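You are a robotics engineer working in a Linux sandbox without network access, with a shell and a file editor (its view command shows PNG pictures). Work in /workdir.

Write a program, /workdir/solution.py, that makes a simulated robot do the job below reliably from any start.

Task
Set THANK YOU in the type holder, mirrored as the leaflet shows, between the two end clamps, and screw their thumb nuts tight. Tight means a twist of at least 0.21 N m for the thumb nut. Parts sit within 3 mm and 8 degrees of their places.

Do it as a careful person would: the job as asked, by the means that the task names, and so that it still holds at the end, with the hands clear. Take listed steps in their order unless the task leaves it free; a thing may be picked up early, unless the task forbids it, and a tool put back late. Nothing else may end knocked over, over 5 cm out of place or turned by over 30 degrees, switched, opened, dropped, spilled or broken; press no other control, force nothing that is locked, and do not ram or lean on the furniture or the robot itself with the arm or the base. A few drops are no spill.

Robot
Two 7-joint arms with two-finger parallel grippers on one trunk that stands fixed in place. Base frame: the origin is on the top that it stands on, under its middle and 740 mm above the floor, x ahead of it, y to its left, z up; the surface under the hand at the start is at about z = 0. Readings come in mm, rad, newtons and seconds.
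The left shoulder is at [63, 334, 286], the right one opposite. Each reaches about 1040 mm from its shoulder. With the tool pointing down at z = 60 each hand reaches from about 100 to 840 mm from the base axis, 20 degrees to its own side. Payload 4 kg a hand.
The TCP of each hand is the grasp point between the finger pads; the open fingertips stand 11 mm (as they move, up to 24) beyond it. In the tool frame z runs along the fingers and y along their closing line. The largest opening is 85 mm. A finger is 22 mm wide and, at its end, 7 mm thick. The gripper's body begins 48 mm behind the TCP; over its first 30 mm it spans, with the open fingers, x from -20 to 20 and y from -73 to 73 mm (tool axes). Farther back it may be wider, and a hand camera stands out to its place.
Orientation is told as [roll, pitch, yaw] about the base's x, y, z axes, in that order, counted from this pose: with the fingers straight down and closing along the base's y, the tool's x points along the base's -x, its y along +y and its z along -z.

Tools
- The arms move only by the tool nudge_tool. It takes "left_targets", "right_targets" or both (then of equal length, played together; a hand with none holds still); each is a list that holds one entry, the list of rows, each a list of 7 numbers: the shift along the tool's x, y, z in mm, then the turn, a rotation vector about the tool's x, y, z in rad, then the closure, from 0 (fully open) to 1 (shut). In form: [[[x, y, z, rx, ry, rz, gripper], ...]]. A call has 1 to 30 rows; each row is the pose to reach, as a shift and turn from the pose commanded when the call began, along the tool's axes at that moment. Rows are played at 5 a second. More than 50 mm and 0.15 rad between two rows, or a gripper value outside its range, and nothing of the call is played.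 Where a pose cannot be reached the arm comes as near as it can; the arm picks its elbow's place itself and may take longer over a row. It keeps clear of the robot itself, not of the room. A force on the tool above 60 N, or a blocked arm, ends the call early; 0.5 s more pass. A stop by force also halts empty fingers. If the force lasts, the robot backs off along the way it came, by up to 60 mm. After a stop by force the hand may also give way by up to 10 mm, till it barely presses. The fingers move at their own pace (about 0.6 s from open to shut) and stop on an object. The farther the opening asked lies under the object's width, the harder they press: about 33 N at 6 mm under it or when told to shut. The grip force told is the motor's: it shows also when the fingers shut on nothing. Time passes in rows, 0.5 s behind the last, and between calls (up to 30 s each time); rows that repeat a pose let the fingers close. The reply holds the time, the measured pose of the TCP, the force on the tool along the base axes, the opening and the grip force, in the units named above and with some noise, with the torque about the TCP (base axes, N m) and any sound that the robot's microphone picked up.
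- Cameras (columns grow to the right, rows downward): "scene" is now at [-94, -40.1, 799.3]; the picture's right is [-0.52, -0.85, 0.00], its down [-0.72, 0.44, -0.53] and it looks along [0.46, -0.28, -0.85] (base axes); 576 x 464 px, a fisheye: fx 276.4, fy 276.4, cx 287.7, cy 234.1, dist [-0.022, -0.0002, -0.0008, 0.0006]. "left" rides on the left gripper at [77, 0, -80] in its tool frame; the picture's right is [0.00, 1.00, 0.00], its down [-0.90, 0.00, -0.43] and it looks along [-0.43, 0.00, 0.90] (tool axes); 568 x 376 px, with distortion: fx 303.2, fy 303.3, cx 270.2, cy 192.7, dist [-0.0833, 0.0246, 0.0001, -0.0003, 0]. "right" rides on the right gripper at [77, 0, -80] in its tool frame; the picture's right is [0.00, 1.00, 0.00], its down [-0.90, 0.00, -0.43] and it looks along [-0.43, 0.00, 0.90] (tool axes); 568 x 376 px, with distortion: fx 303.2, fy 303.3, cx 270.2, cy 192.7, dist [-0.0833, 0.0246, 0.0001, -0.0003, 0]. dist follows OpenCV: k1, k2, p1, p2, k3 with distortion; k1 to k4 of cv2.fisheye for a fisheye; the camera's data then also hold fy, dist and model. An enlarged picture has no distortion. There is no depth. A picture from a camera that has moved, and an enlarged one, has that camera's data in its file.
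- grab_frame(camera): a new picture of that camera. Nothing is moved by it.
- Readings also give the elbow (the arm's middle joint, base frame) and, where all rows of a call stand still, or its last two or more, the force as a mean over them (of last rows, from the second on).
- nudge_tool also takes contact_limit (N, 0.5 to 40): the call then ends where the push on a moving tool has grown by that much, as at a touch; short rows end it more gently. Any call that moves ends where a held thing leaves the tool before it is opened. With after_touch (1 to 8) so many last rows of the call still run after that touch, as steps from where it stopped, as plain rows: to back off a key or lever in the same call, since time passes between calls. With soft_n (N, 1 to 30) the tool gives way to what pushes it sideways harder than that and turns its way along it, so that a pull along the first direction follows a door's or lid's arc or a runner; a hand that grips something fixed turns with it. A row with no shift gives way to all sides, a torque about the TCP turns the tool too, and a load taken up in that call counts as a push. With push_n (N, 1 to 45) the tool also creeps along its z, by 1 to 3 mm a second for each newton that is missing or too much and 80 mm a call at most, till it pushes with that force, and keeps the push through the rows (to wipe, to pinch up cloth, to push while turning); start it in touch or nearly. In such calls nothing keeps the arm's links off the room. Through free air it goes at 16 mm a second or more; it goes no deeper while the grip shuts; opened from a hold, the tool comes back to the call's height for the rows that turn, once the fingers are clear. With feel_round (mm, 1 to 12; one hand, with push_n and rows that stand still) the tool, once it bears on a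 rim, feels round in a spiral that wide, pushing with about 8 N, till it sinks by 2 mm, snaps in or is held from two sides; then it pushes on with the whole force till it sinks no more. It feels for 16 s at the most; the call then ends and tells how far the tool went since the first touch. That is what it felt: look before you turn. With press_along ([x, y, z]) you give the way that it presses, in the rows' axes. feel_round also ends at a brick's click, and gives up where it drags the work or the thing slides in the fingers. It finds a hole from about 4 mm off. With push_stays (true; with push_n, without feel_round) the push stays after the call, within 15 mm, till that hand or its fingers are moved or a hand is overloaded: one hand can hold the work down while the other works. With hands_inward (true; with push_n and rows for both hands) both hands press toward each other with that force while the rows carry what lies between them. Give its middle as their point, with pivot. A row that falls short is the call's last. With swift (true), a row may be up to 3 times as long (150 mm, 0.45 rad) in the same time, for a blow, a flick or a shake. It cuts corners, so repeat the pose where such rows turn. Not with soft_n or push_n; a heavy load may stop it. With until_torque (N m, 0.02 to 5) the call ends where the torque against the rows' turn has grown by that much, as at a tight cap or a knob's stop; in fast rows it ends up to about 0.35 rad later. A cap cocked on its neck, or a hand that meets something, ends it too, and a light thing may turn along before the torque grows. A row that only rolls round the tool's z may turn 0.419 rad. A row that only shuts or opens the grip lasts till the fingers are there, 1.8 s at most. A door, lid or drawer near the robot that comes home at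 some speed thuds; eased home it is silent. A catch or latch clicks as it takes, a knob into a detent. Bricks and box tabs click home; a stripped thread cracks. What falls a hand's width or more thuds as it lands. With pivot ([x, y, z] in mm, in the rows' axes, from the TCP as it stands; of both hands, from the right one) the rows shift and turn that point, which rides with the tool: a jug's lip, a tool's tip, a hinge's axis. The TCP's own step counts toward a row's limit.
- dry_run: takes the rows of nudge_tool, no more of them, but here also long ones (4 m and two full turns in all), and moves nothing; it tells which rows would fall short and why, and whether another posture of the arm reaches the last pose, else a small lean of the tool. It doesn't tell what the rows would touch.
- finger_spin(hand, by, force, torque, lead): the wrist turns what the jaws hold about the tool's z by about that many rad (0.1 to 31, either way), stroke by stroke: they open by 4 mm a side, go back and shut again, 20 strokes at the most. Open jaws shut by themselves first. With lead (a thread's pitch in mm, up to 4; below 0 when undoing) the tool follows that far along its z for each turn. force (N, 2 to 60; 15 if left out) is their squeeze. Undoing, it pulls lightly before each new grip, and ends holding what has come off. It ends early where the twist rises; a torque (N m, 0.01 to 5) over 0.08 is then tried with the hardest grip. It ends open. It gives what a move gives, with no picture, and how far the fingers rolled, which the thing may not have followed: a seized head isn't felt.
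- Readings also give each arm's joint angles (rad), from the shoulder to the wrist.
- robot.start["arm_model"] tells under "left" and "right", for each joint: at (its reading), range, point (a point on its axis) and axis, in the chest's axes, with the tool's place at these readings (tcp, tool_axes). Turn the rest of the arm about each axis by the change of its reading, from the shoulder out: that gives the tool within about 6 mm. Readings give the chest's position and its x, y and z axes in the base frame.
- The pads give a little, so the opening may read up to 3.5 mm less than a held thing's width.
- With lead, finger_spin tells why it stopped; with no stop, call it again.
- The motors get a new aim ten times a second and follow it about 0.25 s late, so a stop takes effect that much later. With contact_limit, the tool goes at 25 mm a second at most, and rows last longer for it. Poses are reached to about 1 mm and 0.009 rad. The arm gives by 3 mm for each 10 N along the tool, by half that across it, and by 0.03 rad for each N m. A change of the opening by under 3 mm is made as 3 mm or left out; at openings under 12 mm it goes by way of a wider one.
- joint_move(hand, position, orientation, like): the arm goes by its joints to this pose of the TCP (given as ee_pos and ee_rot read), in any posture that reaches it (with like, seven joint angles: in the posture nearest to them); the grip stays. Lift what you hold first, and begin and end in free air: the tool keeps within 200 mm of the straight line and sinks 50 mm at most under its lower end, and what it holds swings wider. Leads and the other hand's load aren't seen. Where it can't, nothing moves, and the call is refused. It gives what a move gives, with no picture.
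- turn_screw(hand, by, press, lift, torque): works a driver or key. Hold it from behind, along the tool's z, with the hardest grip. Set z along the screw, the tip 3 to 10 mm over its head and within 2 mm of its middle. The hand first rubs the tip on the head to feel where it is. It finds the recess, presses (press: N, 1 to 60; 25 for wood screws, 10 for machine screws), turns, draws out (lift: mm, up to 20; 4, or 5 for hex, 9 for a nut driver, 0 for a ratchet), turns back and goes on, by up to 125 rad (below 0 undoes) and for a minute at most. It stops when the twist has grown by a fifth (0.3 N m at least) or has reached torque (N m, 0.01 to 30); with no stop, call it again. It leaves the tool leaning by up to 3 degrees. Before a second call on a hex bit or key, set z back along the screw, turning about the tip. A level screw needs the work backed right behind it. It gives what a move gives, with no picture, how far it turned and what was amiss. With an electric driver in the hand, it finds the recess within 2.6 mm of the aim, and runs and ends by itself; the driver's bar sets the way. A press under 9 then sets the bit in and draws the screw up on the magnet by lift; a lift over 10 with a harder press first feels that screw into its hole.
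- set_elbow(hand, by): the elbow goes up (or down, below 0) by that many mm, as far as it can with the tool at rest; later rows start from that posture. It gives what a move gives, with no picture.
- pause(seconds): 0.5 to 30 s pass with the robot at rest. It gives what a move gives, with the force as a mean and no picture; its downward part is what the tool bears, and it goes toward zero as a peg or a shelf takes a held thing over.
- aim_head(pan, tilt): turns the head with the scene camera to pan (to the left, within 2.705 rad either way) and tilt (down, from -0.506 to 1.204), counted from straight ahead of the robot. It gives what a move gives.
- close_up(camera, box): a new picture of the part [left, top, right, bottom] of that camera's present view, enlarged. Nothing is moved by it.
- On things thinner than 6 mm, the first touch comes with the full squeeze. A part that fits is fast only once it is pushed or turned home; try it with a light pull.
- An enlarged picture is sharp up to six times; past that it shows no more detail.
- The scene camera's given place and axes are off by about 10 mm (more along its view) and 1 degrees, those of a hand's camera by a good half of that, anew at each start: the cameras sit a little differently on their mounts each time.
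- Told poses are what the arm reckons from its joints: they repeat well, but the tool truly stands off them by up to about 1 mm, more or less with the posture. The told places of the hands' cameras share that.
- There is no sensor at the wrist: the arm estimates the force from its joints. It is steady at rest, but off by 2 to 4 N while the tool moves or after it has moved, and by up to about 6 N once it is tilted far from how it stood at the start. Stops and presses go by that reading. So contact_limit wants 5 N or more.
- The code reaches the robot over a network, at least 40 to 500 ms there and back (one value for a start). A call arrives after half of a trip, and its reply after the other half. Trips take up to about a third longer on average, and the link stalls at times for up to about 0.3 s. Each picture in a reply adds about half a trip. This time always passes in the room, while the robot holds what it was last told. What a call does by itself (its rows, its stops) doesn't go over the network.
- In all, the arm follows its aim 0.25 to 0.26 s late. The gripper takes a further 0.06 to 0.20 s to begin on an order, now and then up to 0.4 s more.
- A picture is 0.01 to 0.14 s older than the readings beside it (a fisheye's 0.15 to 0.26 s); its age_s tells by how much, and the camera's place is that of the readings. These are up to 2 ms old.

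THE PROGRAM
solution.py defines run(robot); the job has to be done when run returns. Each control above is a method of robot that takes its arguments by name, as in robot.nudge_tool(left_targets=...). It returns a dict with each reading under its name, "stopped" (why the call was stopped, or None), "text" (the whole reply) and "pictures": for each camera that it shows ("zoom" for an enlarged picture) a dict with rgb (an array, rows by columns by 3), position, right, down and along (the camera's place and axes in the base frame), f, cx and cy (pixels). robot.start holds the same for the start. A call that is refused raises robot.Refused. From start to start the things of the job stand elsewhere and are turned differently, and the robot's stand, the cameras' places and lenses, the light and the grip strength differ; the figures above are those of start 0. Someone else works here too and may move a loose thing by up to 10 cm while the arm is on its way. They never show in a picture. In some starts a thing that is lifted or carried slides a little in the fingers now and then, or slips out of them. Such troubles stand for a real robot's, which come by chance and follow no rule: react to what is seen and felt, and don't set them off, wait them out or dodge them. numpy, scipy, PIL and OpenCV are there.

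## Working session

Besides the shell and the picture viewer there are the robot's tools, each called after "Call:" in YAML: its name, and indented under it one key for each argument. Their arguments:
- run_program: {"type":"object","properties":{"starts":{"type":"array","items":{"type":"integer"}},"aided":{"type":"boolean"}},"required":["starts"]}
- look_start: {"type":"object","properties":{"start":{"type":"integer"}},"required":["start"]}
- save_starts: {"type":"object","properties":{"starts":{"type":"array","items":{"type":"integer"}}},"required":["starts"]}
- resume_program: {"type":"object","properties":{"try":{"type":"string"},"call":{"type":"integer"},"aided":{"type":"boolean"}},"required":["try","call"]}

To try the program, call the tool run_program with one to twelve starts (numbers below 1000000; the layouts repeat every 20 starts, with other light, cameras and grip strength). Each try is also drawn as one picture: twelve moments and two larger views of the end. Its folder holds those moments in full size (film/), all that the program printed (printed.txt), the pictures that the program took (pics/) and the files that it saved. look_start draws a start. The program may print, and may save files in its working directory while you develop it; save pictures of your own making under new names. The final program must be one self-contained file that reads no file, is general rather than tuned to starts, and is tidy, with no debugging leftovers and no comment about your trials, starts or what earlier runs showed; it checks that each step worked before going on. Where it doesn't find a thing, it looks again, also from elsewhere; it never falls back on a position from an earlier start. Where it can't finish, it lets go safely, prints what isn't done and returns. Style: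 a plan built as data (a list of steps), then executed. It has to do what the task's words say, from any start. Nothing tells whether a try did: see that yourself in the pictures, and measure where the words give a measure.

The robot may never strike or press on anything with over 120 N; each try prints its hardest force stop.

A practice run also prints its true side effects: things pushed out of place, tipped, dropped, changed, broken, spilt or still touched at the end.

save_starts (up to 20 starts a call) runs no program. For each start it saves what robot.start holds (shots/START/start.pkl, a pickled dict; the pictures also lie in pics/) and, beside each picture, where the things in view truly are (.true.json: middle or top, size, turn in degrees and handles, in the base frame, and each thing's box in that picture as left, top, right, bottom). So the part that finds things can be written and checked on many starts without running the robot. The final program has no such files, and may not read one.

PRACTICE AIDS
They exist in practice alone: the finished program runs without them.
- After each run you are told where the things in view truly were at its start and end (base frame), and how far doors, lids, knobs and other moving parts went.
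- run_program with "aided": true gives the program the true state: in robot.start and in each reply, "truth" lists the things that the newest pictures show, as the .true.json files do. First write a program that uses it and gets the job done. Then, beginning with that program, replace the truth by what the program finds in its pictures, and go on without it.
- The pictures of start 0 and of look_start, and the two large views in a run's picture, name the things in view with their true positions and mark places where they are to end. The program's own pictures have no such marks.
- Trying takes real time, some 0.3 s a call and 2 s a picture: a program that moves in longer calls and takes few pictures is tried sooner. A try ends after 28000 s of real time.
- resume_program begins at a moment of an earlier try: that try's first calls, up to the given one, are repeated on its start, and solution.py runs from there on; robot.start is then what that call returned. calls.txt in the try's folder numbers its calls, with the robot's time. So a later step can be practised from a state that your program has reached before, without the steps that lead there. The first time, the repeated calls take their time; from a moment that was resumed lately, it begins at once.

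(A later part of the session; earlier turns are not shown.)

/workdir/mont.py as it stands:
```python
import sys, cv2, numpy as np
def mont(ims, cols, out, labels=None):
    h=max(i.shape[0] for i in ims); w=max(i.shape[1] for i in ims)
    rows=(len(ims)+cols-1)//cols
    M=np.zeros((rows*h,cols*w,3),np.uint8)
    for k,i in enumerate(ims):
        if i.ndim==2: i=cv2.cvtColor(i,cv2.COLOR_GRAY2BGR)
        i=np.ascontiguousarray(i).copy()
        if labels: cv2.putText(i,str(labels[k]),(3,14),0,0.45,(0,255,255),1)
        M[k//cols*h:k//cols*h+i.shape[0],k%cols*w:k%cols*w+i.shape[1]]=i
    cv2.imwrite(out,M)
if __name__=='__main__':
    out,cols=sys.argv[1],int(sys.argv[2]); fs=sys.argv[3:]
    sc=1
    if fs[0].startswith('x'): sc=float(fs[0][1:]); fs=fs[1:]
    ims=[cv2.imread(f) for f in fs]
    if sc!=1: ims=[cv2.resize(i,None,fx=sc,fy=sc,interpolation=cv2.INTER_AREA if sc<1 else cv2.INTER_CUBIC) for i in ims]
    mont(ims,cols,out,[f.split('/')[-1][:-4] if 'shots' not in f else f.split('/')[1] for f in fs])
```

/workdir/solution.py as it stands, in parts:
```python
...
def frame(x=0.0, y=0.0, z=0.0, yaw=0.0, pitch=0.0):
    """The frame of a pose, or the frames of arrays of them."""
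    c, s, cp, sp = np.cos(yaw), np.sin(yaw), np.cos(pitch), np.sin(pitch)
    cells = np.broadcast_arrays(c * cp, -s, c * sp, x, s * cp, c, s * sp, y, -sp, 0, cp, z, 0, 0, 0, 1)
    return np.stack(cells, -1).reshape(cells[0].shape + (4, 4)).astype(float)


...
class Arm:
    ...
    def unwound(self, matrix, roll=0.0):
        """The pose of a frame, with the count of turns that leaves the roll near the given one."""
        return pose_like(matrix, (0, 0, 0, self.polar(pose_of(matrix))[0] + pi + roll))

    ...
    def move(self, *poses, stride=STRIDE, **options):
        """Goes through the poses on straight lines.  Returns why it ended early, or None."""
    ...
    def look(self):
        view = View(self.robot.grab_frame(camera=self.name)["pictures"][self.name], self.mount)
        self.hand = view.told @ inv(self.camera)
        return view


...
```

```bash
cd /workdir && cat src/b_vision.py && cat src/z_debug.py
```

```text
# ---------------------------------------------------------------------------------- seeing

class View:
    """A picture with its camera; the mount takes the told frame of the camera to the true one."""

    def __init__(self, picture, mount):
        axes = np.array([picture[name] for name in ("right", "down", "along")], float).T
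        self.told = rigid(picture["position"], Rotation.from_matrix(axes).as_matrix())
        self.camera = self.told @ mount
        self.picture = picture
        self.rgb = np.asarray(picture["rgb"], np.float32)

    @property
    def eye(self):
        return self.camera[:3, 3]

    def pixels(self, points):
        lens, local = self.picture, apply(inv(self.camera), points)
        across = np.maximum(norm(local[..., :2], axis=-1), 1e-9)
        angle = np.arctan2(across, local[..., 2])
        if lens.get("model") == "fisheye":
            radius = angle * np.polyval([*lens["dist"][3::-1], 1], angle ** 2)
        else:
            radius = np.tan(np.minimum(angle, 1.2))
            if "dist" in lens:
                radius = radius * np.polyval([*lens["dist"][1::-1], 1], radius ** 2)
        focal = np.array([lens["f"], lens.get("fy", lens["f"])])
        return local[..., :2] * (radius / across)[..., None] * focal + [lens["cx"], lens["cy"]]

    def colours(self, points):
        """The colours at a 2-D array of points; nan outside the picture."""
        pixels = self.pixels(points).astype(np.float32)
        return cv2.remap(self.rgb, pixels, None, cv2.INTER_LINEAR, borderValue=(np.nan,) * 3)

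    def footprint(self, base):
        """The least and greatest x and y, in the frame base, of the table that is in the picture."""
        points = grid(np.arange(-700, 701, 20), np.arange(-400, 401, 20), 15)
        inside = points[np.isfinite(self.colours(apply(base, points))[..., 0])][:, :2]
        return (inside.min(0) - 20, inside.max(0) + 20) if len(inside) else (np.zeros(2), np.zeros(2))


def seen_height(view, edges, place):
    """The height at which each edge point shows in the outline: its foot where it faces the camera."""
    facing = ((apply(inv(place), view.eye)[:2] - edges[:, :2]) * edges[:, 2:4]).sum(1) > 0
    return np.where(facing, edges[:, 5], edges[:, 4])


def trace(view, edges, place, reach):
    """Looks across each edge point for its step in colour.

    Returns rows of x, y, normal and height of the point, and the ray to the step in the camera's frame.
    """
    xy, normal, weights, height = edges[:, :2], edges[:, 2:4], edges[:, 6:], seen_height(view, edges, place)
    points, across = np.c_[xy, np.nan_to_num(height)], np.c_[normal, np.zeros(len(xy))]
    offsets = np.linspace(-1.3, 1.3, 41) * reach
    spacing = offsets[1] - offsets[0]
    pixel = norm(view.eye - place[:3, 3]) / view.picture["f"]
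    blur = max(spacing, 0.6 * pixel)
    profiles = view.colours(apply(place, points[:, None] + offsets[:, None] * across[:, None]))
    slopes = -gaussian_filter1d(profiles, blur / spacing, axis=1, order=1, mode="nearest") * blur / spacing
    steps = np.where(weights.any(1, keepdims=True), (slopes * weights[:, None]).sum(-1), norm(slopes, axis=-1))
    steps = np.nan_to_num(steps)
    peaks = (steps[:, 1:-1] > steps[:, :-2]) & (steps[:, 1:-1] >= steps[:, 2:])
    best = 1 + (peaks * steps[:, 1:-1] * np.exp(-(offsets[1:-1] / reach) ** 2)).argmax(1)
    before, peak, after = (steps[np.arange(len(best)), best + k] for k in (-1, 0, 1))
    found = (peak > 2) & (peak > before) & (peak >= after) & np.isfinite(height)
    shift = offsets[best] + spacing * (after - before) / np.maximum(2 * (2 * peak - before - after), 1e-6)
    rays = apply(inv(view.camera) @ place, points + shift[:, None] * across)
    return np.c_[xy, normal, height, rays][found]


def misfit(traced, camera, place):
    """How far outside its edge each traced ray meets the thing."""
    local = inv(place) @ camera
    eye, rays = local[:3, 3], traced[:, 5:] @ local[:3, :3].T
    hits = eye[:2] + rays[:, :2] * ((traced[:, 4] - eye[2]) / rays[:, 2])[:, None]
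    return ((hits - traced[:, :2]) * traced[:, 2:4]).sum(1)


def solve(misfits, start, spread, noise):
    """Robust least squares for values that lie about spread from zero, and a swelling of the outline."""
    spread = np.r_[spread, 0.3]

    def residuals(scaled):
        values = scaled * spread
        errors = (misfits(values[:-1]) - values[-1]) / noise
        return np.r_[np.sign(errors) * np.sqrt(np.log1p(errors ** 2)), scaled]

    return least_squares(residuals, np.r_[start, 0] / spread, method="lm", max_nfev=400).x[:-1] * spread[:-1]


def fit(view, edges, guess, spread, reaches, turn=0.0):
    """Lays the edges on the picture.  Returns their frame, the share that agrees, and the traced rows.

    The spread tells how far the guess may be off, along and about its axes turned by turn.
    """
    centre = frame(z=np.nanmean(edges[:, 4]), yaw=turn)
    pixel = norm(view.eye - guess[:3, 3]) / view.picture["f"]

    def place(values):
        return guess @ centre @ twist(values) @ inv(centre)

    values = np.zeros(6)
    for reach in reaches:
        traced = trace(view, edges, place(values), reach)
        values = solve(lambda v: misfit(traced, view.camera, place(v)), values, spread, reach / 4)
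    agree = np.abs(misfit(traced, view.camera, place(values))) < max(0.5, 0.8 * pixel)
    return place(values), agree.sum() / np.isfinite(seen_height(view, edges, place(values))).sum(), traced


def log_ratio(rgb, above, below):
    return np.log((rgb[..., above] + 8) / (rgb[..., below] + 8))


def brassiness(rgb):
    """Brass is a deep yellow, unless it mirrors a lamp."""
    return np.minimum(log_ratio(rgb, 1, 2) + np.clip((rgb[..., 0] - 215) / 30, 0, 1.3), 1.4)


# For each family: its mark in a picture, the least contrast and likeness, the template's cell and half size.
FAMILIES = {
    "letter": (lambda rgb: -np.log(rgb[..., 1] + 20), 0.25, 0.8, 1.5, 13),
    "heart": (lambda rgb: log_ratio(rgb, 0, 1), 0.3, 0.85, 1.5, 13),
    "clamp": (lambda rgb: np.minimum(log_ratio(rgb, 2, 0), 0.5), 0.3, 0.65, 3.0, 21),
    "nut": (brassiness, 0.4, 0.65, 1.5, 13),
}


@cache
def templates(family):
    """The kinds and yaws of a family's templates, with their figures and the cells that count."""
    cell, half = FAMILIES[family][3:]
    size, fine = 2 * half + 1, 8

    def draw(polygons, yaw):
        canvas = np.zeros((size * fine, size * fine), np.float32)
        turned = [np.array(p) @ frame(yaw=yaw)[:2, :2].T * fine / cell + (size * fine - 1) / 2 for p in polygons]
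        cv2.fillPoly(canvas, [np.round(p).astype(np.int32) for p in turned], 1)
        return cv2.GaussianBlur(cv2.resize(canvas, (size, size), interpolation=cv2.INTER_AREA), (0, 0), 0.6)

    labels, figures, supports = [], [], []
    for kind, shape in SHAPES.items():
        if shape.family == family:
            for yaw in np.arange(0, 2 * pi / shape.symmetry - 0.01, pi / 20):
                figure = draw(shape.polygons, yaw)
                if family in ("letter", "heart"):
                    support = draw([both_sides([(11.5, -15.5), (11.5, 15.5)])], yaw) > 0.5
                else:
                    support = cv2.dilate(figure, cv2.getStructuringElement(cv2.MORPH_ELLIPSE, (7, 7))) > 0.5
                    support &= draw([arc(0, 0, 6, 0, 360, 13)], 0) < 0.5
                labels.append((kind, yaw))
                figures.append(figure.ravel())
                supports.append(support.ravel() / support.sum())
    return labels, np.array(figures, np.float32).T, np.array(supports, np.float32).T


def match(view, base, family):
    """The parts of a family that stand on the plane of the frame base, as (likeness, part), best first."""
    mark, least_contrast, least_likeness, cell, half = FAMILIES[family]
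    labels, figures, supports = templates(family)
    height, size = SHAPES[labels[0][0]].height, 2 * half + 1
    low, high = view.footprint(base)
    if (high - low).min() < cell * size:
        return []
    points = grid(np.arange(low[0], high[0], cell / 2), np.arange(low[1], high[1], cell / 2), height)
    marks = mark(cv2.GaussianBlur(view.colours(apply(base, points)), (0, 0), 1))[::2, ::2]
    seen = np.isfinite(marks)
    marks = np.where(seen, marks - np.median(marks[seen]), 0).astype(np.float32)
    disc = cv2.getStructuringElement(cv2.MORPH_ELLIPSE, (half | 1, half | 1))
    standing_out = cv2.blur(marks - cv2.erode(marks, np.ones((size, size))), (half, half))
    likely = (standing_out > least_contrast / 2) & cv2.erode(seen.astype(np.uint8), disc).astype(bool)
    if family == "letter":
        likely &= cv2.dilate(marks, disc) - cv2.erode(marks, disc) > least_contrast
    windows = np.lib.stride_tricks.sliding_window_view(np.pad(marks, half), (size, size))
    centred = figures - (figures * supports).sum(0)
    variance = (centred ** 2 * supports).sum(0)
    hits, cells = [], np.argwhere(likely)
    for chunk in np.array_split(cells, len(cells) // 4000 + 1):
        patches = windows[chunk[:, 0], chunk[:, 1]].reshape(len(chunk), size * size)
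        contrast = patches @ (centred * supports) / variance
        scatter = np.maximum(patches ** 2 @ supports - (patches @ supports) ** 2, 1e-6)
        likeness = contrast * np.sqrt(variance / scatter) * (contrast > least_contrast)
        hits += [(row.max(), row.argmax(), *points[2 * i, 2 * j, :2])
                 for row, (i, j) in zip(likeness, chunk) if row.max() > least_likeness]
    found = []
    for likeness, index, x, y in sorted(hits, reverse=True):
        if all(np.hypot(x - u, y - v) > cell * half for _, _, u, v in found):
            found.append((likeness, index, x, y))
    return [(likeness, Part(labels[index][0], base @ frame(x, y, 0, labels[index][1])))
            for likeness, index, x, y in found]


def find_holder(view):
    """The holder's frame, roughly: a red rail of the right length with the grey plate beside it."""
    points = grid(np.arange(-100, 800, 2.0), np.arange(-700, 700, 2.0), RAIL_TOP - 3)
    red = np.nan_to_num(log_ratio(view.colours(points), 0, 1)) > 0.7
    count, labels = cv2.connectedComponents(red.astype(np.uint8))
    for label in range(1, count):
        spots = points[labels == label][:, :2]
        if len(spots) > 100:
            variances, axes = np.linalg.eigh(np.cov(spots.T))
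            width, length = np.sqrt(12 * variances)
            if width < 30 and 125 < length < 185:
                for sign in (1, -1):
                    holder = frame(*spots.mean(0), 0, np.arctan2(*(sign * axes[::-1, 1]))) @ frame(y=50)
                    plate = view.colours(apply(holder, grid(np.arange(-70, 71, 5), np.arange(-30, 41, 5), 15)))
                    if np.median(np.abs(log_ratio(plate, 0, 2))) < 0.25:
                        return holder
    return None


def best_outline(view, base, mark, outside, inside, xs, ys, yaws):
    """The frame in which mark is highest at the points inside against the points outside."""
    shifts = grid(xs, ys).reshape(-1, 1, 3)
    scores = []
    for yaw in yaws:
        inner, outer = (mark(view.colours(apply(base, shifts + apply(frame(yaw=yaw), points))))
                        for points in (inside, outside))
        scores.append(np.nan_to_num(inner - outer).mean(1))
    turn, shift = np.unravel_index(np.argmax(scores), np.shape(scores))
    return base @ frame(*shifts[shift, 0], yaws[turn]), np.max(scores)


def table_likeness(view, holder):
    """A function that is near 1 for the colours of the table round the holder, and near 0 for others."""
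    around = view.colours(apply(holder, grid(np.arange(-300, 301, 5), np.arange(-200, 81, 5))))
    table = np.nanmedian(log_ratio(around, 0, 2))
    return lambda rgb: np.exp(-((log_ratio(rgb, 0, 2) - table) / (0.35 * table)) ** 2)


def find_leaflet(view, holder):
    """The frame at the middle of the foot of the leaflet's front sheet, and how well it stands out."""
    table = table_likeness(view, holder)

    def border(inset):
        up = np.arange(10, 100, 6.0)
        sides = [np.c_[np.full(len(up), s * (210 - inset)), up / 2, up * 0.87] for s in (1, -1)]
        return np.vstack([grid(np.arange(-200, 201, 10), [inset / 2], inset * 0.87)[0], *sides])

    return best_outline(view, holder, lambda rgb: 1 - table(rgb), border(-7), border(7),
                        np.arange(-260, 261, 5), np.arange(70, 300, 4), np.radians(np.arange(-12, 13, 1.5)))


def find_wall(view, holder):
    """A frame on the table's far edge, with y toward the wall, and how well that edge stands out."""
    xs = np.arange(-650, 651, 10)
    return best_outline(view, holder, table_likeness(view, holder), grid(xs, [10])[0], grid(xs, [-10])[0],
                        [0], np.arange(280, 600, 4), np.radians(np.arange(-6, 7)))


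# How far a camera may be off its told frame, and the holder off a first estimate.
HAND_MOUNT, SCENE_MOUNT = [8, 8, 8, 0.015, 0.015, 0.015], [10, 10, 15, 0.02, 0.02, 0.02]
FREE_ON_TABLE = [30, 30, 0.05, 0.001, 0.001, 0.05]


def calibrate(views, traces, holder, mount_spread, holder_spread):
    """The camera's mount and the holder's frame that agree best with the holder's traced edges."""
    def misfits(values):
        mount, place = twist(values[:6]), holder @ twist(values[6:])
        return np.concatenate([misfit(traced, view.told @ mount, place) / norm(view.eye - holder[:3, 3]) * 200
                               for view, traced in zip(views, traces)])

    values = np.zeros(12)
    for noise in (10, 2, 0.4):
        values = solve(misfits, values, np.r_[mount_spread, holder_spread], noise)
    return twist(values[:6]), holder @ twist(values[6:]), np.median(np.abs(misfits(values)))




# ================================================================ debug wrapper (not part of the final file)
import time as _time, pickle as _pickle, traceback as _tb
np.set_printoptions(suppress=True, linewidth=220, precision=2)
_T0 = _time.time(); _run = run; _S = {'n': 0, 't': 0, 'pics': []}
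def _log(*a): print(f"[{_S['n']} t{_S['t']:.0f} r{_time.time()-_T0:.0f}]", *a, flush=True)
class _Spy:
    def __init__(s, r): s._r = r; s.start = r.start; s.Refused = r.Refused
    def __getattr__(s, name):
        f = getattr(s._r, name)
        def g(**k):
            t = _time.time(); r = f(**k); _S['n'] += 1; _S['t'] = r.get('t', _S['t']); dt = round(_time.time() - t, 1)
            h = k.get('hand') or ('left' if 'left_targets' in k else 'right')
            if name in ('grab_frame', 'close_up'):
                _S['pics'].append((_S['n'], list(r['pictures'].values())[0]))
            elif name == 'dry_run':
                if 'fall short' in r['text']: _log('dry', r['text'])
            elif f'{h}_ee_pos' in r:
                rows = k.get(f'{h}_targets', [[]])[0]
                extra = [l for l in r['text'].split('\n') if not l.startswith(('t:', 'left_', 'right_', 'chest', 'head pan', 'left joints allow', 'right joints allow'))]
                _log(name[:5], h[0], len(rows), {a: b for a, b in k.items() if a not in ('hand', 'like', 'position', 'orientation') and 'targets' not in a} or '', r[f'{h}_ee_pos'], r[f'{h}_ee_rot'], 'F', r[f'{h}_force'], 'w', r[f'{h}_width'], 'q3', r[f'{h}_joint angles'][2], dt, extra or '')
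            return r
        return g
def _wrap(owner, name, show):
    f = getattr(owner, name) if not isinstance(owner, dict) else owner[name]
    def g(*a, **k):
        t = _time.process_time(); r = f(*a, **k)
        try:
            m = show(r, *a, **k)
            if m is not None: _log(name, m, f'cpu {_time.process_time()-t:.1f}')
        except Exception: _tb.print_exc()
        return r
    if isinstance(owner, dict): owner[name] = g
    else: setattr(owner, name, g)
def _p(m): return pose_of(m)[:4]
_wrap(globals(), 'fit', lambda r, view, edges, guess, spread, *a: f"share {r[1]:.2f} n {len(r[2])} d {untwist(inv(guess) @ r[0])*[1,1,1,57.3,57.3,57.3]} at {_p(r[0])}")
_wrap(globals(), 'calibrate', lambda r, *a: f"mount {untwist(r[0])*[1,1,1,57.3,57.3,57.3]} holder {_p(r[1])*[1,1,1,57.3]} err {r[2]:.2f}")
_wrap(globals(), 'find_leaflet', lambda r, v, h: f"{_p(inv(h) @ r[0])} {r[1]:.2f}")
_wrap(globals(), 'find_wall', lambda r, v, h: f"{_p(inv(h) @ r[0])} {r[1]:.2f}")
_seen = set()
def _notice(r, room, view, base, screens=None):
    new = [p for p in room.loose if id(p) not in _seen]; _seen.update(map(id, new)); _keep.extend(new)
    return ' '.join(f"{p.kind}{np.round(_p(p.place)[[0,1,3]]*[1,1,57.3]).astype(int).tolist()}" for p in new) + ' | ' + ' '.join(sorted(p.kind for p in room.loose)) + f' unseen {room.unseen.sum()}'
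_keep = []
_wrap(Room, 'notice', _notice)
_wrap(Room, 'plan', lambda r, room, step: f"{step}: " + (f"{r[0].arm.name} {'final' if r[2] else 'RELOC'} pick {r[0].pose(r[0].part.place)} put {r[0].pose(r[1])}" if r else 'NONE'))
_wrap(Job, 'lower', lambda r, job, goal, *o: f"{o} -> {r:.1f}" + (f" part {untwist(inv(goal) @ job.hold.arm.hand @ inv(job.hold.grip))*[1,1,1,57.3,57.3,57.3]}"))
def run(robot):
    try: _run(_Spy(robot))
    except Exception: _tb.print_exc()
    finally:
        _pickle.dump(_S['pics'], open('pics.pkl', 'wb')); _log('end')
```

```bash
cd /workdir && cat runs/013_start1/printed.txt | cut -c1-220 | tail -90; ls runs runs/013_start1 runs/013_start1/film; cat tmp/t_plan.py
```

```text
[29 t39 r45] fit share 0.69 n 90 d [10.51  2.03  5.59  0.54 -0.46  0.03] at [ 319.71 -156.11    5.59   -1.58] cpu 0.0
[31 t41 r47] nudge l 5  [318.2, -45.3, 109.7] [0.0, 0.002, 1.567] F [1.2, -1.0, -1.9] w 85.1 q3 -0.459 1.5 
[32 t43 r48] set_e l 0 {'by': 300} [318.2, -45.8, 109.5] [0.0, 0.0, 1.567] F [0.3, -1.7, -1.7] w 85.1 q3 -0.291 1.0 ['left hand out of reach, approached as far as the arm can: row 1']
[33 t43 r50] fit share 0.47 n 76 d [11.81  0.57  6.84  0.06 -0.36 -0.2 ] at [ 318.24 -157.4     6.84   -1.58] cpu 0.0
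[35 t45 r52] nudge l 5  [317.7, -195.9, 219.5] [0.002, -0.003, 1.567] F [0.1, -1.5, -3.9] w 85.1 q3 -0.298 1.5 
[36 t45 r53] fit share 0.99 n 152 d [13.45  1.48  6.48 -0.17 -0.37 -0.06] at [ 319.14 -159.05    6.48   -1.58] cpu 0.0
[36 t45 r53] calibrate mount [-4.4   1.26  8.22 -0.55  0.14 -0.37] holder [ 323.12 -151.04    0.    -90.02] err 0.12 cpu 0.1
[36 t45 r53] calibrate mount [-4.4   1.26  8.23 -0.55  0.14 -0.37] holder [ 323.12 -151.07    0.    -90.02] err 0.12 cpu 0.1
[36 t45 r53] calibrate mount [ -1.18  -0.01 -22.24   0.31  -0.09  -0.59] holder [ 323.12 -151.07    0.    -90.02] err 0.10 cpu 0.0
[36 t45 r56] find_leaflet [-70.   142.     0.     0.05] 0.91 cpu 3.5
[36 t45 r56] find_wall [  0. 400.   0.   0.] 0.34 cpu 0.1
[38 t57 r68] nudge l 17  [-24.0, 121.9, 135.8] [-0.002, -0.002, -0.811] F [0.2, 0.6, -1.0] w 85.1 q3 -1.073 4.1 
[39 t58 r69] set_e l 0 {'by': 300} [-23.7, 121.6, 135.2] [-0.003, 0.002, -0.808] F [-0.1, 0.0, -1.2] w 85.1 q3 -0.855 1.0 ['left hand out of reach, approached as far as the arm can: row 1']
[40 t58 r71] dry left hand would fall short: row 8, 9, 10, 11, 12, 13, 14, 15, 16 (row 8: the arm would meet the robot's body; short by 20.0 mm and 0.14 rad; no clear posture reaches the last pose from here; it does with
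[42 t64 r75] nudge r 20  [431.7, -181.0, 200.5] [0.003, -0.001, 2.779] F [3.2, -1.3, 1.5] w 85.1 q3 0.122 3.5 
[44 t67 r78] nudge r 14  [322.8, -50.5, 110.1] [0.002, -0.002, -1.573] F [0.2, -0.1, 0.8] w 85.1 q3 -0.377 2.7 
[45 t67 r79] fit share 0.70 n 91 d [-1.52 -2.93 -5.51 -0.22 -0.62 -0.9 ] at [ 320.2  -149.53   -5.51   -1.59] cpu 0.0
[47 t70 r82] nudge r 6  [322.5, -251.5, 109.8] [0.004, 0.003, -1.574] F [1.2, 1.1, 0.4] w 85.1 q3 -0.415 1.7 
[48 t70 r83] fit share 0.50 n 79 d [-0.64  0.1  -6.55 -0.19 -0.35 -0.93] at [ 323.23 -150.42   -6.54   -1.59] cpu 0.0
[50 t76 r88] nudge r 20  [322.7, -251.1, 109.4] [0.0, -0.007, 1.976] F [1.4, -1.9, -0.2] w 85.1 q3 0.29 4.3 
[52 t77 r90] nudge r 3  [323.0, -251.5, 109.6] [0.002, -0.002, 1.567] F [-0.4, 0.4, -1.5] w 85.1 q3 0.401 1.1 
[53 t77 r91] fit share 0.69 n 90 d [-1.58  5.39 -5.43  0.23  0.44 -0.87] at [ 328.51 -149.48   -5.42   -1.59] cpu 0.0
[55 t80 r93] nudge r 6  [323.3, -51.3, 110.2] [0.002, -0.002, 1.572] F [0.9, 0.4, -0.3] w 85.1 q3 0.386 2.1 
[56 t80 r94] fit share 0.50 n 80 d [-2.19  2.89 -6.2   0.11  0.13 -0.81] at [ 326.02 -148.87   -6.2    -1.59] cpu 0.0
[58 t83 r98] nudge r 5  [358.7, -183.5, 219.8] [0.002, -0.002, 1.572] F [3.2, 0.5, -0.7] w 85.1 q3 0.508 2.3 
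[59 t84 r99] set_e r 0 {'by': 300} [358.7, -183.5, 219.9] [0.0, -0.002, 1.572] F [3.2, 0.5, -0.8] w 85.1 q3 0.508 1.0 ['right hand out of reach, approached as far as the arm can: row 1']
[60 t84 r100] fit share 1.00 n 152 d [-3.35  5.08 -5.93  0.34  0.4  -0.87] at [ 328.2  -147.7    -5.92   -1.59] cpu 0.0
[60 t84 r100] calibrate mount [ 0.86  3.68 -6.44  0.45  0.57 -0.62] holder [ 324.44 -149.68    0.    -90.11] err 0.13 cpu 0.1
[60 t84 r100] calibrate mount [ 0.87  3.7  -6.44  0.45  0.57 -0.62] holder [ 324.44 -149.68    0.    -90.11] err 0.13 cpu 0.1
[60 t84 r100] calibrate mount [ -1.92  -0.18 -21.8    0.38  -0.1   -0.5 ] holder [ 324.44 -149.68    0.    -90.11] err 0.11 cpu 0.0
[60 t84 r104] find_leaflet [-70.   142.    -0.     0.05] 0.91 cpu 3.8
[60 t84 r104] find_wall [  0. 400.  -0.   0.] 0.35 cpu 0.1
[60 t84 r105] notice clamp[289, 276, 117] | clamp unseen 345 cpu 1.4
[60 t84 r107] notice heart[509, 297, 54] clamp[288, 276, 117] nut[438, 215, -90] | clamp heart nut unseen 345 cpu 1.9
[60 t84 r109] notice U[219, -238, 90] K[168, -256, 126] A[228, -299, 162] Y[369, -356, 90] clamp[288, -500, -72] | A K U Y clamp clamp heart nut unseen 345 cpu 2.2
[60 t84 r112] notice U[219, -238, 90] Y[369, -356, 90] | A K U Y clamp clamp heart nut unseen 345 cpu 2.8
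[60 t84 r113] notice Y[369, -355, 90] nut[397, -523, -90] | A K U Y clamp clamp heart nut nut unseen 345 cpu 1.5
[60 t84 r115] notice Y[369, -355, 90] T[557, -514, -45] | A K T U Y clamp clamp heart nut nut unseen 345 cpu 1.6
[60 t84 r117] notice Y[370, -352, 90] U[221, -238, 90] O[148, -54, 9] A[230, -297, 162] | A K O T U Y clamp clamp heart nut nut unseen 345 cpu 2.1
[60 t84 r119] notice heart[238, 39, 90] U[221, -240, 90] K[170, -258, 126] N[403, 20, 45] H[413, 123, 0] | A H K N O T U Y clamp clamp heart heart nut nut unseen 345 cpu 2.3
[60 t84 r120] notice N[403, 24, 45] heart[237, 39, -18] | A H K N O T U Y clamp clamp heart heart nut nut unseen 345 cpu 1.0
[60 t84 r120] plan hang the clamp at x -100, y 0: right final pick [288.17 276.35  26.64   2.04  -0.  ] put [324.56 -49.73  38.26   1.57  -0.  ] cpu 0.0
[62 t110 r141] nudge r 13  [288.8, 276.1, 93.4] [0.002, -0.002, 2.037] F [1.4, 0.7, -0.4] w 36.5 q3 0.265 4.9 
[63 t110 r143] notice clamp[290, 274, 117] | A H K N O T U Y clamp clamp heart heart nut nut unseen 330 cpu 1.0
[63 t110 r143] fit share 1.00 n 120 d [ 1.09 -2.53 -1.43 -0.01 -0.1  -3.34] at [291.97 276.5   -0.91   1.98] cpu 0.0
[64 t116 r148] nudge r 18 {'contact_limit': 14} [291.7, 277.2, 27.5] [0.002, 0.0, 1.983] F [3.1, -1.3, -1.0] w 36.5 q3 0.267 5.4 
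[65 t118 r151] nudge r 1  [291.8, 277.0, 26.8] [0.002, 0.002, 1.981] F [2.2, -1.0, -0.9] w 25.8 q3 0.267 2.5 
[66 t119 r153] nudge r 2  [291.8, 275.5, 91.9] [0.004, 0.002, 1.981] F [-0.5, 2.5, -0.5] w 25.8 q3 0.279 2.1 
[68 t122 r159] nudge r 9  [324.3, -50.3, 91.2] [0.0, -0.005, 1.565] F [0.5, 1.2, -0.6] w 25.8 q3 0.377 4.9 
[69 t122 r160] fit share 0.99 n 120 d [-0.71  0.37 -1.31  0.08 -0.47  0.22] at [324.48 -50.67  64.28   1.57] cpu 0.0
[70 t126 r167] nudge r 15 {'contact_limit': 14} [324.7, -48.5, 38.6] [0.002, 0.005, 1.567] F [1.2, -1.4, -1.6] w 25.8 q3 0.312 6.8 
[70 t126 r167] lower ((0, 27.5), (0, -1.0)) -> -1.0 part [ 0.35  0.33 -0.97  0.27 -0.11  0.11] cpu 0.0
[71 t127 r169] nudge r 1  [324.7, -48.4, 38.6] [0.0, 0.005, 1.567] F [1.3, -1.4, -1.2] w 36.9 q3 0.312 2.0 
[72 t128 r170] nudge r 2  [324.5, -48.7, 92.7] [0.0, 0.003, 1.567] F [1.4, -0.4, -0.2] w 36.5 q3 0.391 1.2 
[73 t128 r171] fit share 0.80 n 120 d [ 0.76 -0.55 -1.36  0.44  0.    0.2 ] at [325.15 -48.93  10.78   1.57] cpu 0.1
Done: hang the clamp at x -100, y 0.
[73 t128 r171] plan hang the clamp at x 100, y 0: NONE cpu 0.1
Setback: there is no way to take the clamp.
[73 t128 r171] plan hang the clamp at x 100, y 0: NONE cpu 0.1
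Setback: there is no way to take the clamp.
[73 t128 r171] plan hang the clamp at x 100, y 0: NONE cpu 0.1
Setback: there is no way to take the clamp.
[73 t128 r171] plan hang the clamp at x 100, y 0: NONE cpu 0.1
Setback: there is no way to take the clamp.
[73 t128 r171] plan hang the clamp at x 100, y 0: NONE cpu 0.1
Setback: there is no way to take the clamp.
[73 t128 r171] plan hang the clamp at x 100, y 0: NONE cpu 0.1
Setback: there is no way to take the clamp.
[73 t128 r171] plan hang the clamp at x 100, y 0: NONE cpu 0.1
Setback: there is no way to take the clamp.
[73 t128 r171] plan hang the clamp at x 100, y 0: NONE cpu 0.1
Setback: there is no way to take the clamp.
[75 t133 r175] nudge l 12  [-190.5, 72.2, 331.3] [0.002, 0.007, 0.797] F [-0.2, -1.5, -2.8] w 85.1 q3 -0.742 2.5 
[76 t134 r177] set_e l 0 {'by': 300} [-190.2, 72.5, 330.5] [0.002, 0.005, 0.794] F [-0.1, -1.6, -3.0] w 85.1 q3 -0.742 1.8 ['left hand out of reach, approached as far as the arm can: row 1']
[78 t137 r180] nudge r 12  [398.3, -450.0, 330.7] [-0.002, 0.004, 2.803] F [1.9, 0.5, 0.8] w 36.5 q3 0.461 2.5 
[79 t138 r181] set_e r 0 {'by': 300} [398.5, -450.0, 330.3] [0.0, 0.002, 2.802] F [2.1, 0.3, -0.4] w 36.5 q3 0.461 0.9 ['right hand out of reach, approached as far as the arm can: row 1']
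Not done: hang the clamp at x 100, y 0.
Not done: set the K at x -49, y 28.
Not done: set the N at x -24, y 28.
Not done: set the A at x -0, y 28.
Not done: set the H at x 24, y 28.
Not done: set the T at x 48, y 28.
Not done: set the heart at x -49, y -28.
Not done: set the U at x -24, y -28.
Not done: set the O at x -0, y -28.
Not done: set the Y at x 24, y -28.
Not done: set the heart at x 48, y -28.
Not done: screw the nut at x -100, y 0.
Not done: screw the nut at x 100, y 0.
[79 t138 r181] end
runs:
002_start1
003_start1
004_start1
005_start1
006_start1
007_start1
008_start1
009_start1
010_start1
011_start1
012_start1
013_start1

runs/013_start1:
calls.txt
film
film.png
pics
pics.pkl
printed.txt
solution.py

runs/013_start1/film:
00_0s.png
01_15s.png
02_25s.png
03_37s.png
04_43s.png
05_58s.png
06_63s.png
07_76s.png
08_81s.png
09_116s.png
10_126s.png
11_138s.png
import sys,json,time,pickle; sys.path.insert(0,'/workdir')
from sol import *
import sol
np.set_printoptions(suppress=True,linewidth=200,precision=2)
M,HH=pickle.load(open('tmp/scene_mounts.pkl','rb'))
def kind(t):
    n=t['name'].split(); return n[1].upper() if n[0]=='letter' else 'heart' if n[0]=='heart' else n[-1]
def truth(s):
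    T={}
    for cam in ('scene','left','right'):
        for t in json.load(open(f'shots/{s}/pics/000_{cam}.true.json'))['things']:
            T[(t['name'],tuple(t['centre']))]=t
    return list(T.values())
class R: pass
def setup(s):
    r=R(); r.start=pickle.load(open(f'shots/{s}/start.pkl','rb'))
    arms=[Arm(r,n) for n in ('left','right')]; room=Room(arms); room.holder=HH[s]
    for a in arms: a.holder=HH[s]
    room.furnish([View(r.start['pictures']['scene'],twist(M[s]))])
    for t in truth(s):
        if t['name']!='leaflet':
            pl=frame(*t['centre'][:2],0,np.radians(t['yaw']))
            if kind(t)=='clamp': pl=pl@frame(10.5)
            room.loose.append(Part(kind(t),pl))
    return arms,room
def sim(room,arm,pose,balls):
    path=room.way(arm,arm.pose,pose,balls)
    if path is None: return None
    n=len(path); fresh=False; k=0
    while len(path):
        ok=room.easy(arm,arm.joints,path[:ROWS],elbow_free=True); c=len(ok) if ok.all() else np.argmin(ok)
        if c==0 and fresh: print('STUCK',arm.name,path[0]); return None
        for T in frame(*path[:c].T):
            for _ in range(2): arm.joints,_=arm.toward(arm.joints,T,True)
        if c: arm.pose=path[c-1]
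        path=path[c:]; fresh=False
        if not ok.all() or abs(arm.joints[2])>.45: arm.joints=arm.posture(arm.pose); sim.resets+=1; fresh=True; k+=1
    return round(n/5,1),k
sim.resets=0
def shuffle(room,seed):
    g=np.random.default_rng(seed); P=[p.place for p in room.loose]; kinds=[p.kind for p in room.loose]
    B=[i for i,k in enumerate(kinds) if k not in('clamp','nut')]; perm=dict(zip(B,g.permutation(B)))
    for i,p in enumerate(room.loose):
        c=10.5*(p.kind=='clamp'); p.place=P[perm.get(i,i)]@frame(-c)@frame(yaw=g.uniform(0,7))@frame(c)
if __name__=='__main__':
  seed=int(sys.argv[1])
  for s in [int(a) for a in sys.argv[2:]]:
    arms,room=setup(s); T=0; t0=time.time(); sim.resets=0; out=[]; rel=0
    if seed: shuffle(room,seed*100+s)
    for a in arms:
        a.pose=np.r_[a.pose[:2],330,a.polar(a.pose)[0]+pi,0]; a.joints=a.posture(a.pose)
    for step in PLAN:
        if not any(q.kind==step.kind for q in room.loose): continue
        for k in range(3):
            t=time.time(); p=room.plan(step)
            if p is None: out.append(('  ',step.kind,'NO PLAN',[pose_of(q.place)[[0,1,3]] for q in room.loose if q.kind==step.kind],round(time.time()-t,1))); break
            hold,goal,final=p; arm=hold.arm; pick,put=hold.pose(hold.part.place),hold.pose(goal); rel+=not final
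            a=sim(room,arm,above(pick),hold.balls()); b=a and sim(room,arm,above(put),hold.balls())
            if (k and not final) or not b or time.time()-t>6 or abs(pick[4])>.5: out.append(('  ',step.kind,arm.name,'final' if final else 'RELOC',pick,put,a,b,round(time.time()-t,1)))
            if not b: continue
            T+=a[0]+b[0]; hold.part.place=goal
            if final: room.loose.remove(hold.part); room.placed[step]=hold.part; break
    print('START',s,'travel',round(T),'cpu',round(time.time()-t0),'resets',sim.resets,'reloc',rel,'left',len(room.loose))
    for o in out: print(*o)
    sys.stdout.flush()
```

```bash
cd /workdir && python3 mont.py tmp/m.png 3 shots/0/pics/000_scene.png shots/2/pics/000_scene.png shots/6/pics/000_scene.png shots/8/pics/000_scene.png shots/16/pics/000_scene.png shots/4/pics/000_scene.png && python3 - <<'E'
import pickle,numpy as np
for s in range(20):
    try: st=pickle.load(open(f'shots/{s}/start.pkl','rb'))
    except: continue
    p=st['pictures']['scene']; print(s,np.round(p['position']),st.get('head pan, tilt'), st['chest position'])
print(st.keys())
E
```

```text
0 [-94. -40. 799.] [-0.546, 1.009] [0.0, -0.1, 285.8]
1 [-71.  -3. 814.] [-0.037, 0.836] [0.0, 0.0, 285.8]
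2 [-99.  -9. 786.] [-0.145, 1.201] [-0.3, -0.1, 285.8]
3 [-100.   13.  786.] [0.216, 1.201] [-0.0, 0.0, 285.9]
4 [-99.   6. 786.] [0.106, 1.201] [-0.1, 0.1, 285.7]
5 [-88.  13. 795.] [0.185, 1.063] [-0.1, -0.1, 285.7]
6 [-90. -51. 810.] [-0.628, 0.881] [0.1, 0.1, 285.8]
7 [-88.   8. 795.] [0.113, 1.065] [0.0, 0.0, 285.7]
8 [-89. -27. 798.] [-0.361, 1.021] [-0.0, -0.2, 285.7]
9 [-84. -44. 811.] [-0.524, 0.864] [0.2, 0.0, 285.9]
10 [-73. -36. 822.] [-0.391, 0.742] [0.2, -0.0, 285.7]
11 [-74. -10. 810.] [-0.115, 0.876] [-0.1, -0.1, 285.8]
12 [-99.  -2. 786.] [-0.038, 1.201] [0.1, 0.0, 286.0]
13 [-95.  -5. 789.] [-0.08, 1.155] [0.0, -0.2, 285.8]
14 [-77. -46. 823.] [-0.501, 0.731] [-0.1, -0.1, 285.8]
16 [-100.  -12.  786.] [-0.206, 1.201] [-0.1, 0.0, 285.9]
17 [-99. -40. 795.] [-0.581, 1.063] [-0.0, -0.1, 285.8]
18 [-115.  -41.  786.] [-0.738, 1.201] [0.3, 0.0, 285.8]
19 [-103.  -23.  786.] [-0.382, 1.201] [-0.0, -0.2, 285.8]
dict_keys(['stopped', 'text', 't', 'left_ee_pos', 'left_ee_rot', 'left_force', 'left_wrist_torque', 'left_width', 'left_gripper_force', 'left_joint angles', 'left_elbow', 'right_ee_pos', 'right_ee_rot', 'right_force', 'right_wrist_torque', 'right_width', 'right_gripper_force', 'right_joint angles', 'right_elbow', 'chest position', 'chest axes', 'head pan, tilt', 'pictures', 'arm_model'])
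```

View /workdir/tmp/m.png

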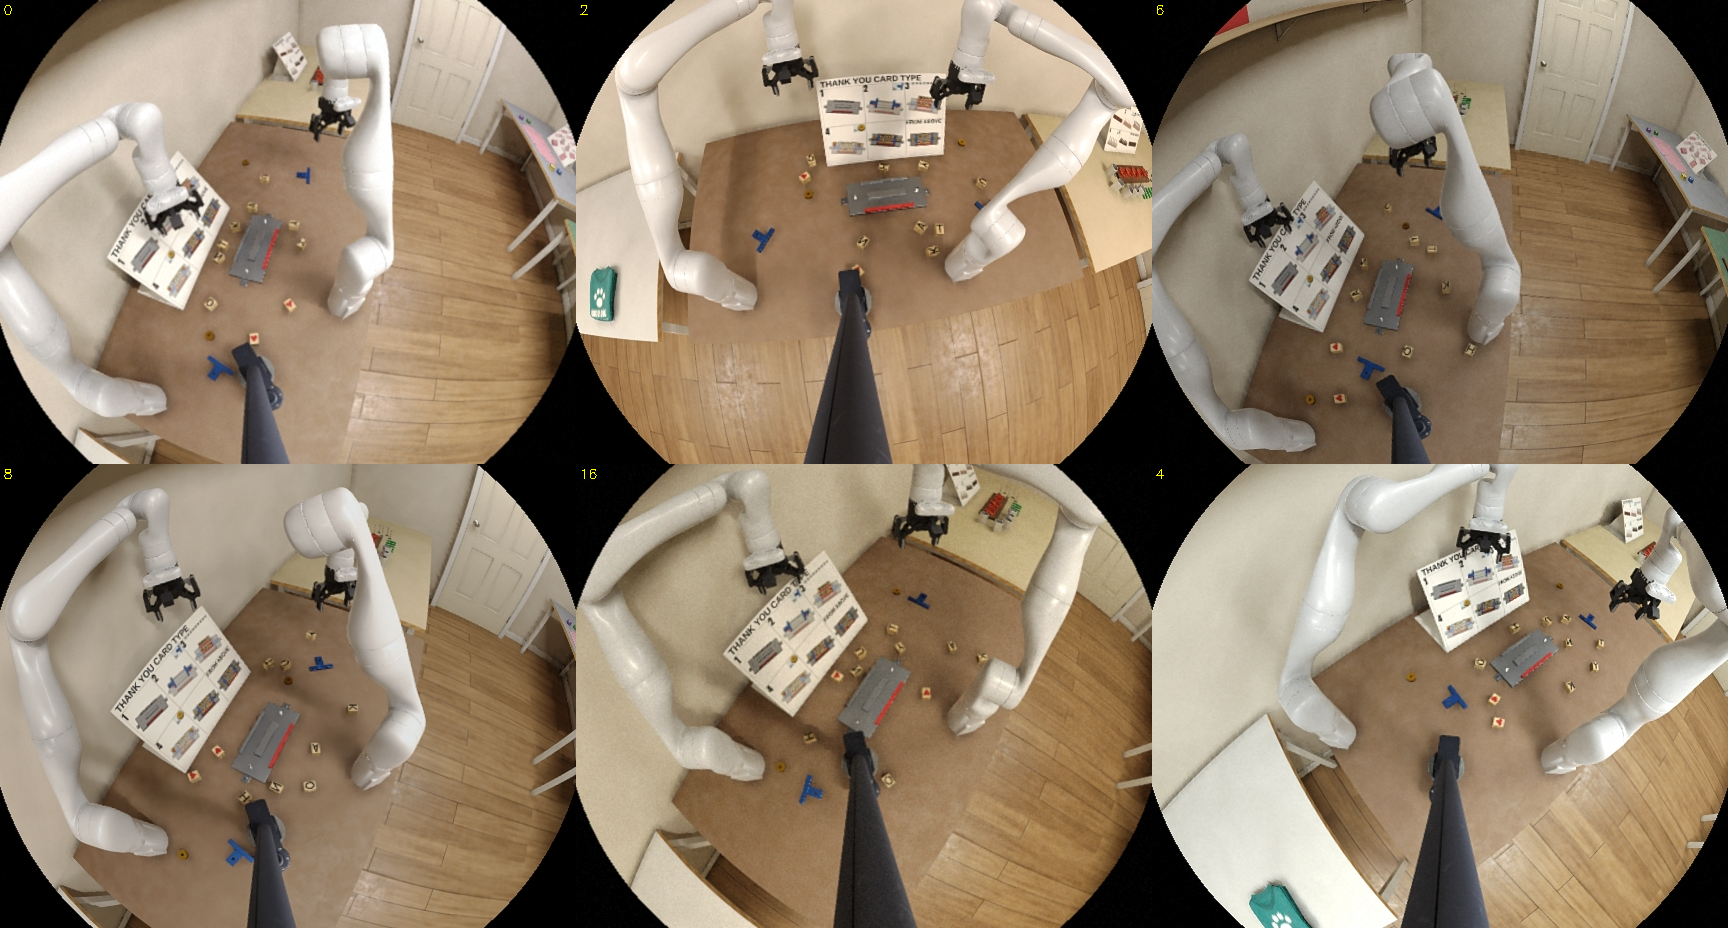

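View /workdir/runs/013_start1/film.png

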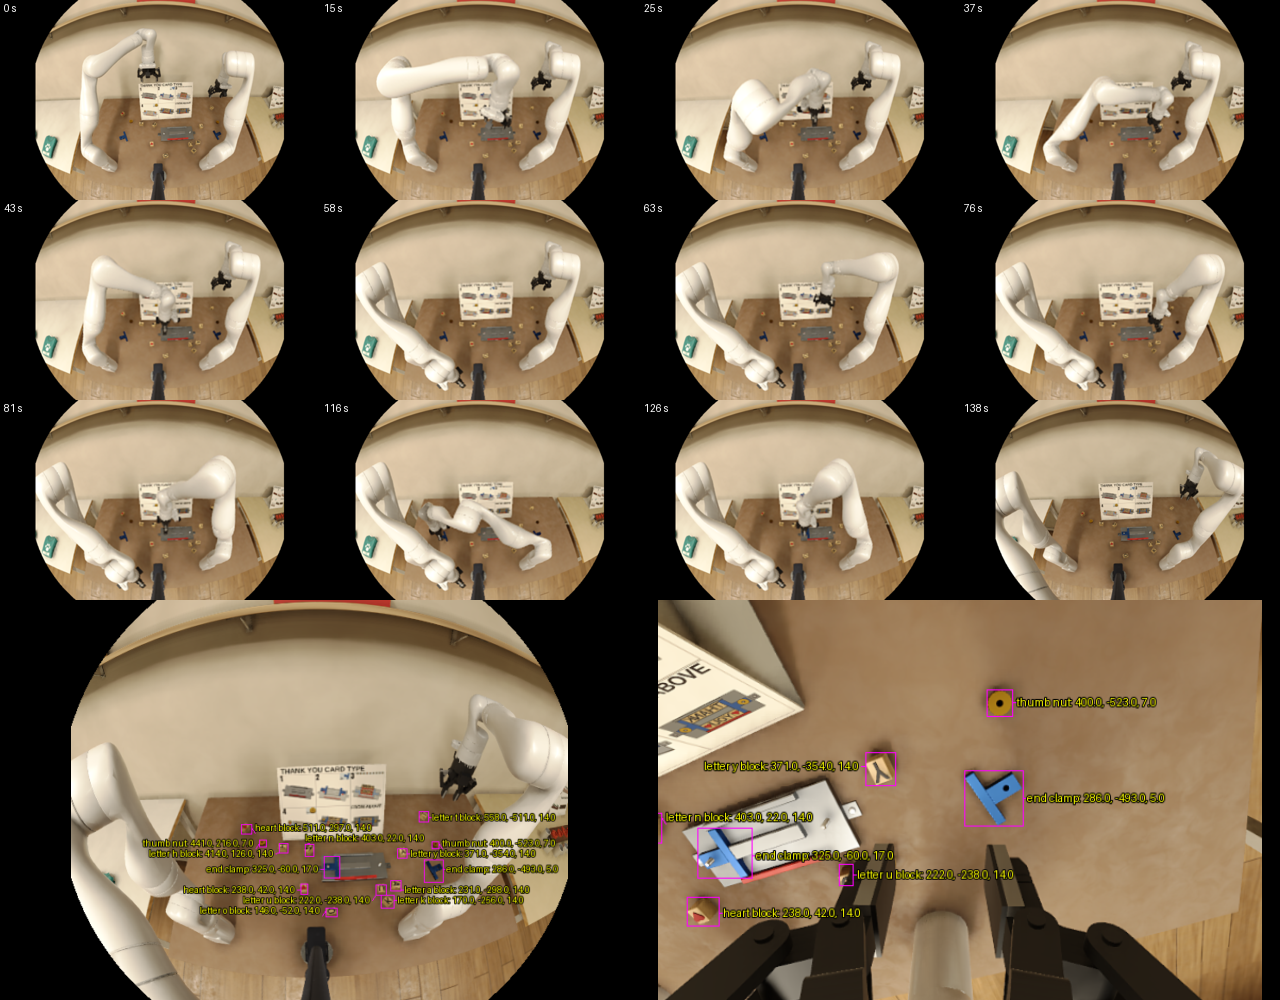

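```bash
cd /workdir && cat src/[a-d]_*.py > solution.py && cat >> solution.py <<'E'
import pickle
def run(robot):
    np.set_printoptions(suppress=True, linewidth=200, precision=2)
    L, R = Arm(robot,'left'), Arm(robot,'right')
    pics=[]
    def shot(a):
        pics.append(a.look().picture); print(a.name, a.pose)
    def aim(a, x, y, z, pitch):
        yaw = np.arctan2(-y, -70-x)
        return a.unwound(frame(x,y,z,yaw,pitch))
    print(R.move(np.r_[R.pose[:2],350,R.pose[3:]]))
    print(L.move(np.r_[L.pose[:2],350,L.pose[3:]]))
    for a,x,y,z,p in [(L,330,150,380,-0.6),(L,250,150,380,-1.0),(L,280,130,330,-1.2),(L,430,330,380,0),(R,330,-150,380,-0.6),(R,250,-150,400,-1.1)]:
        pose=aim(a,x,y,z,p)
        print(a.move(pose)); shot(a)
    pickle.dump(pics,open('pics.pkl','wb'))
E
echo ok
```

```text
ok
```

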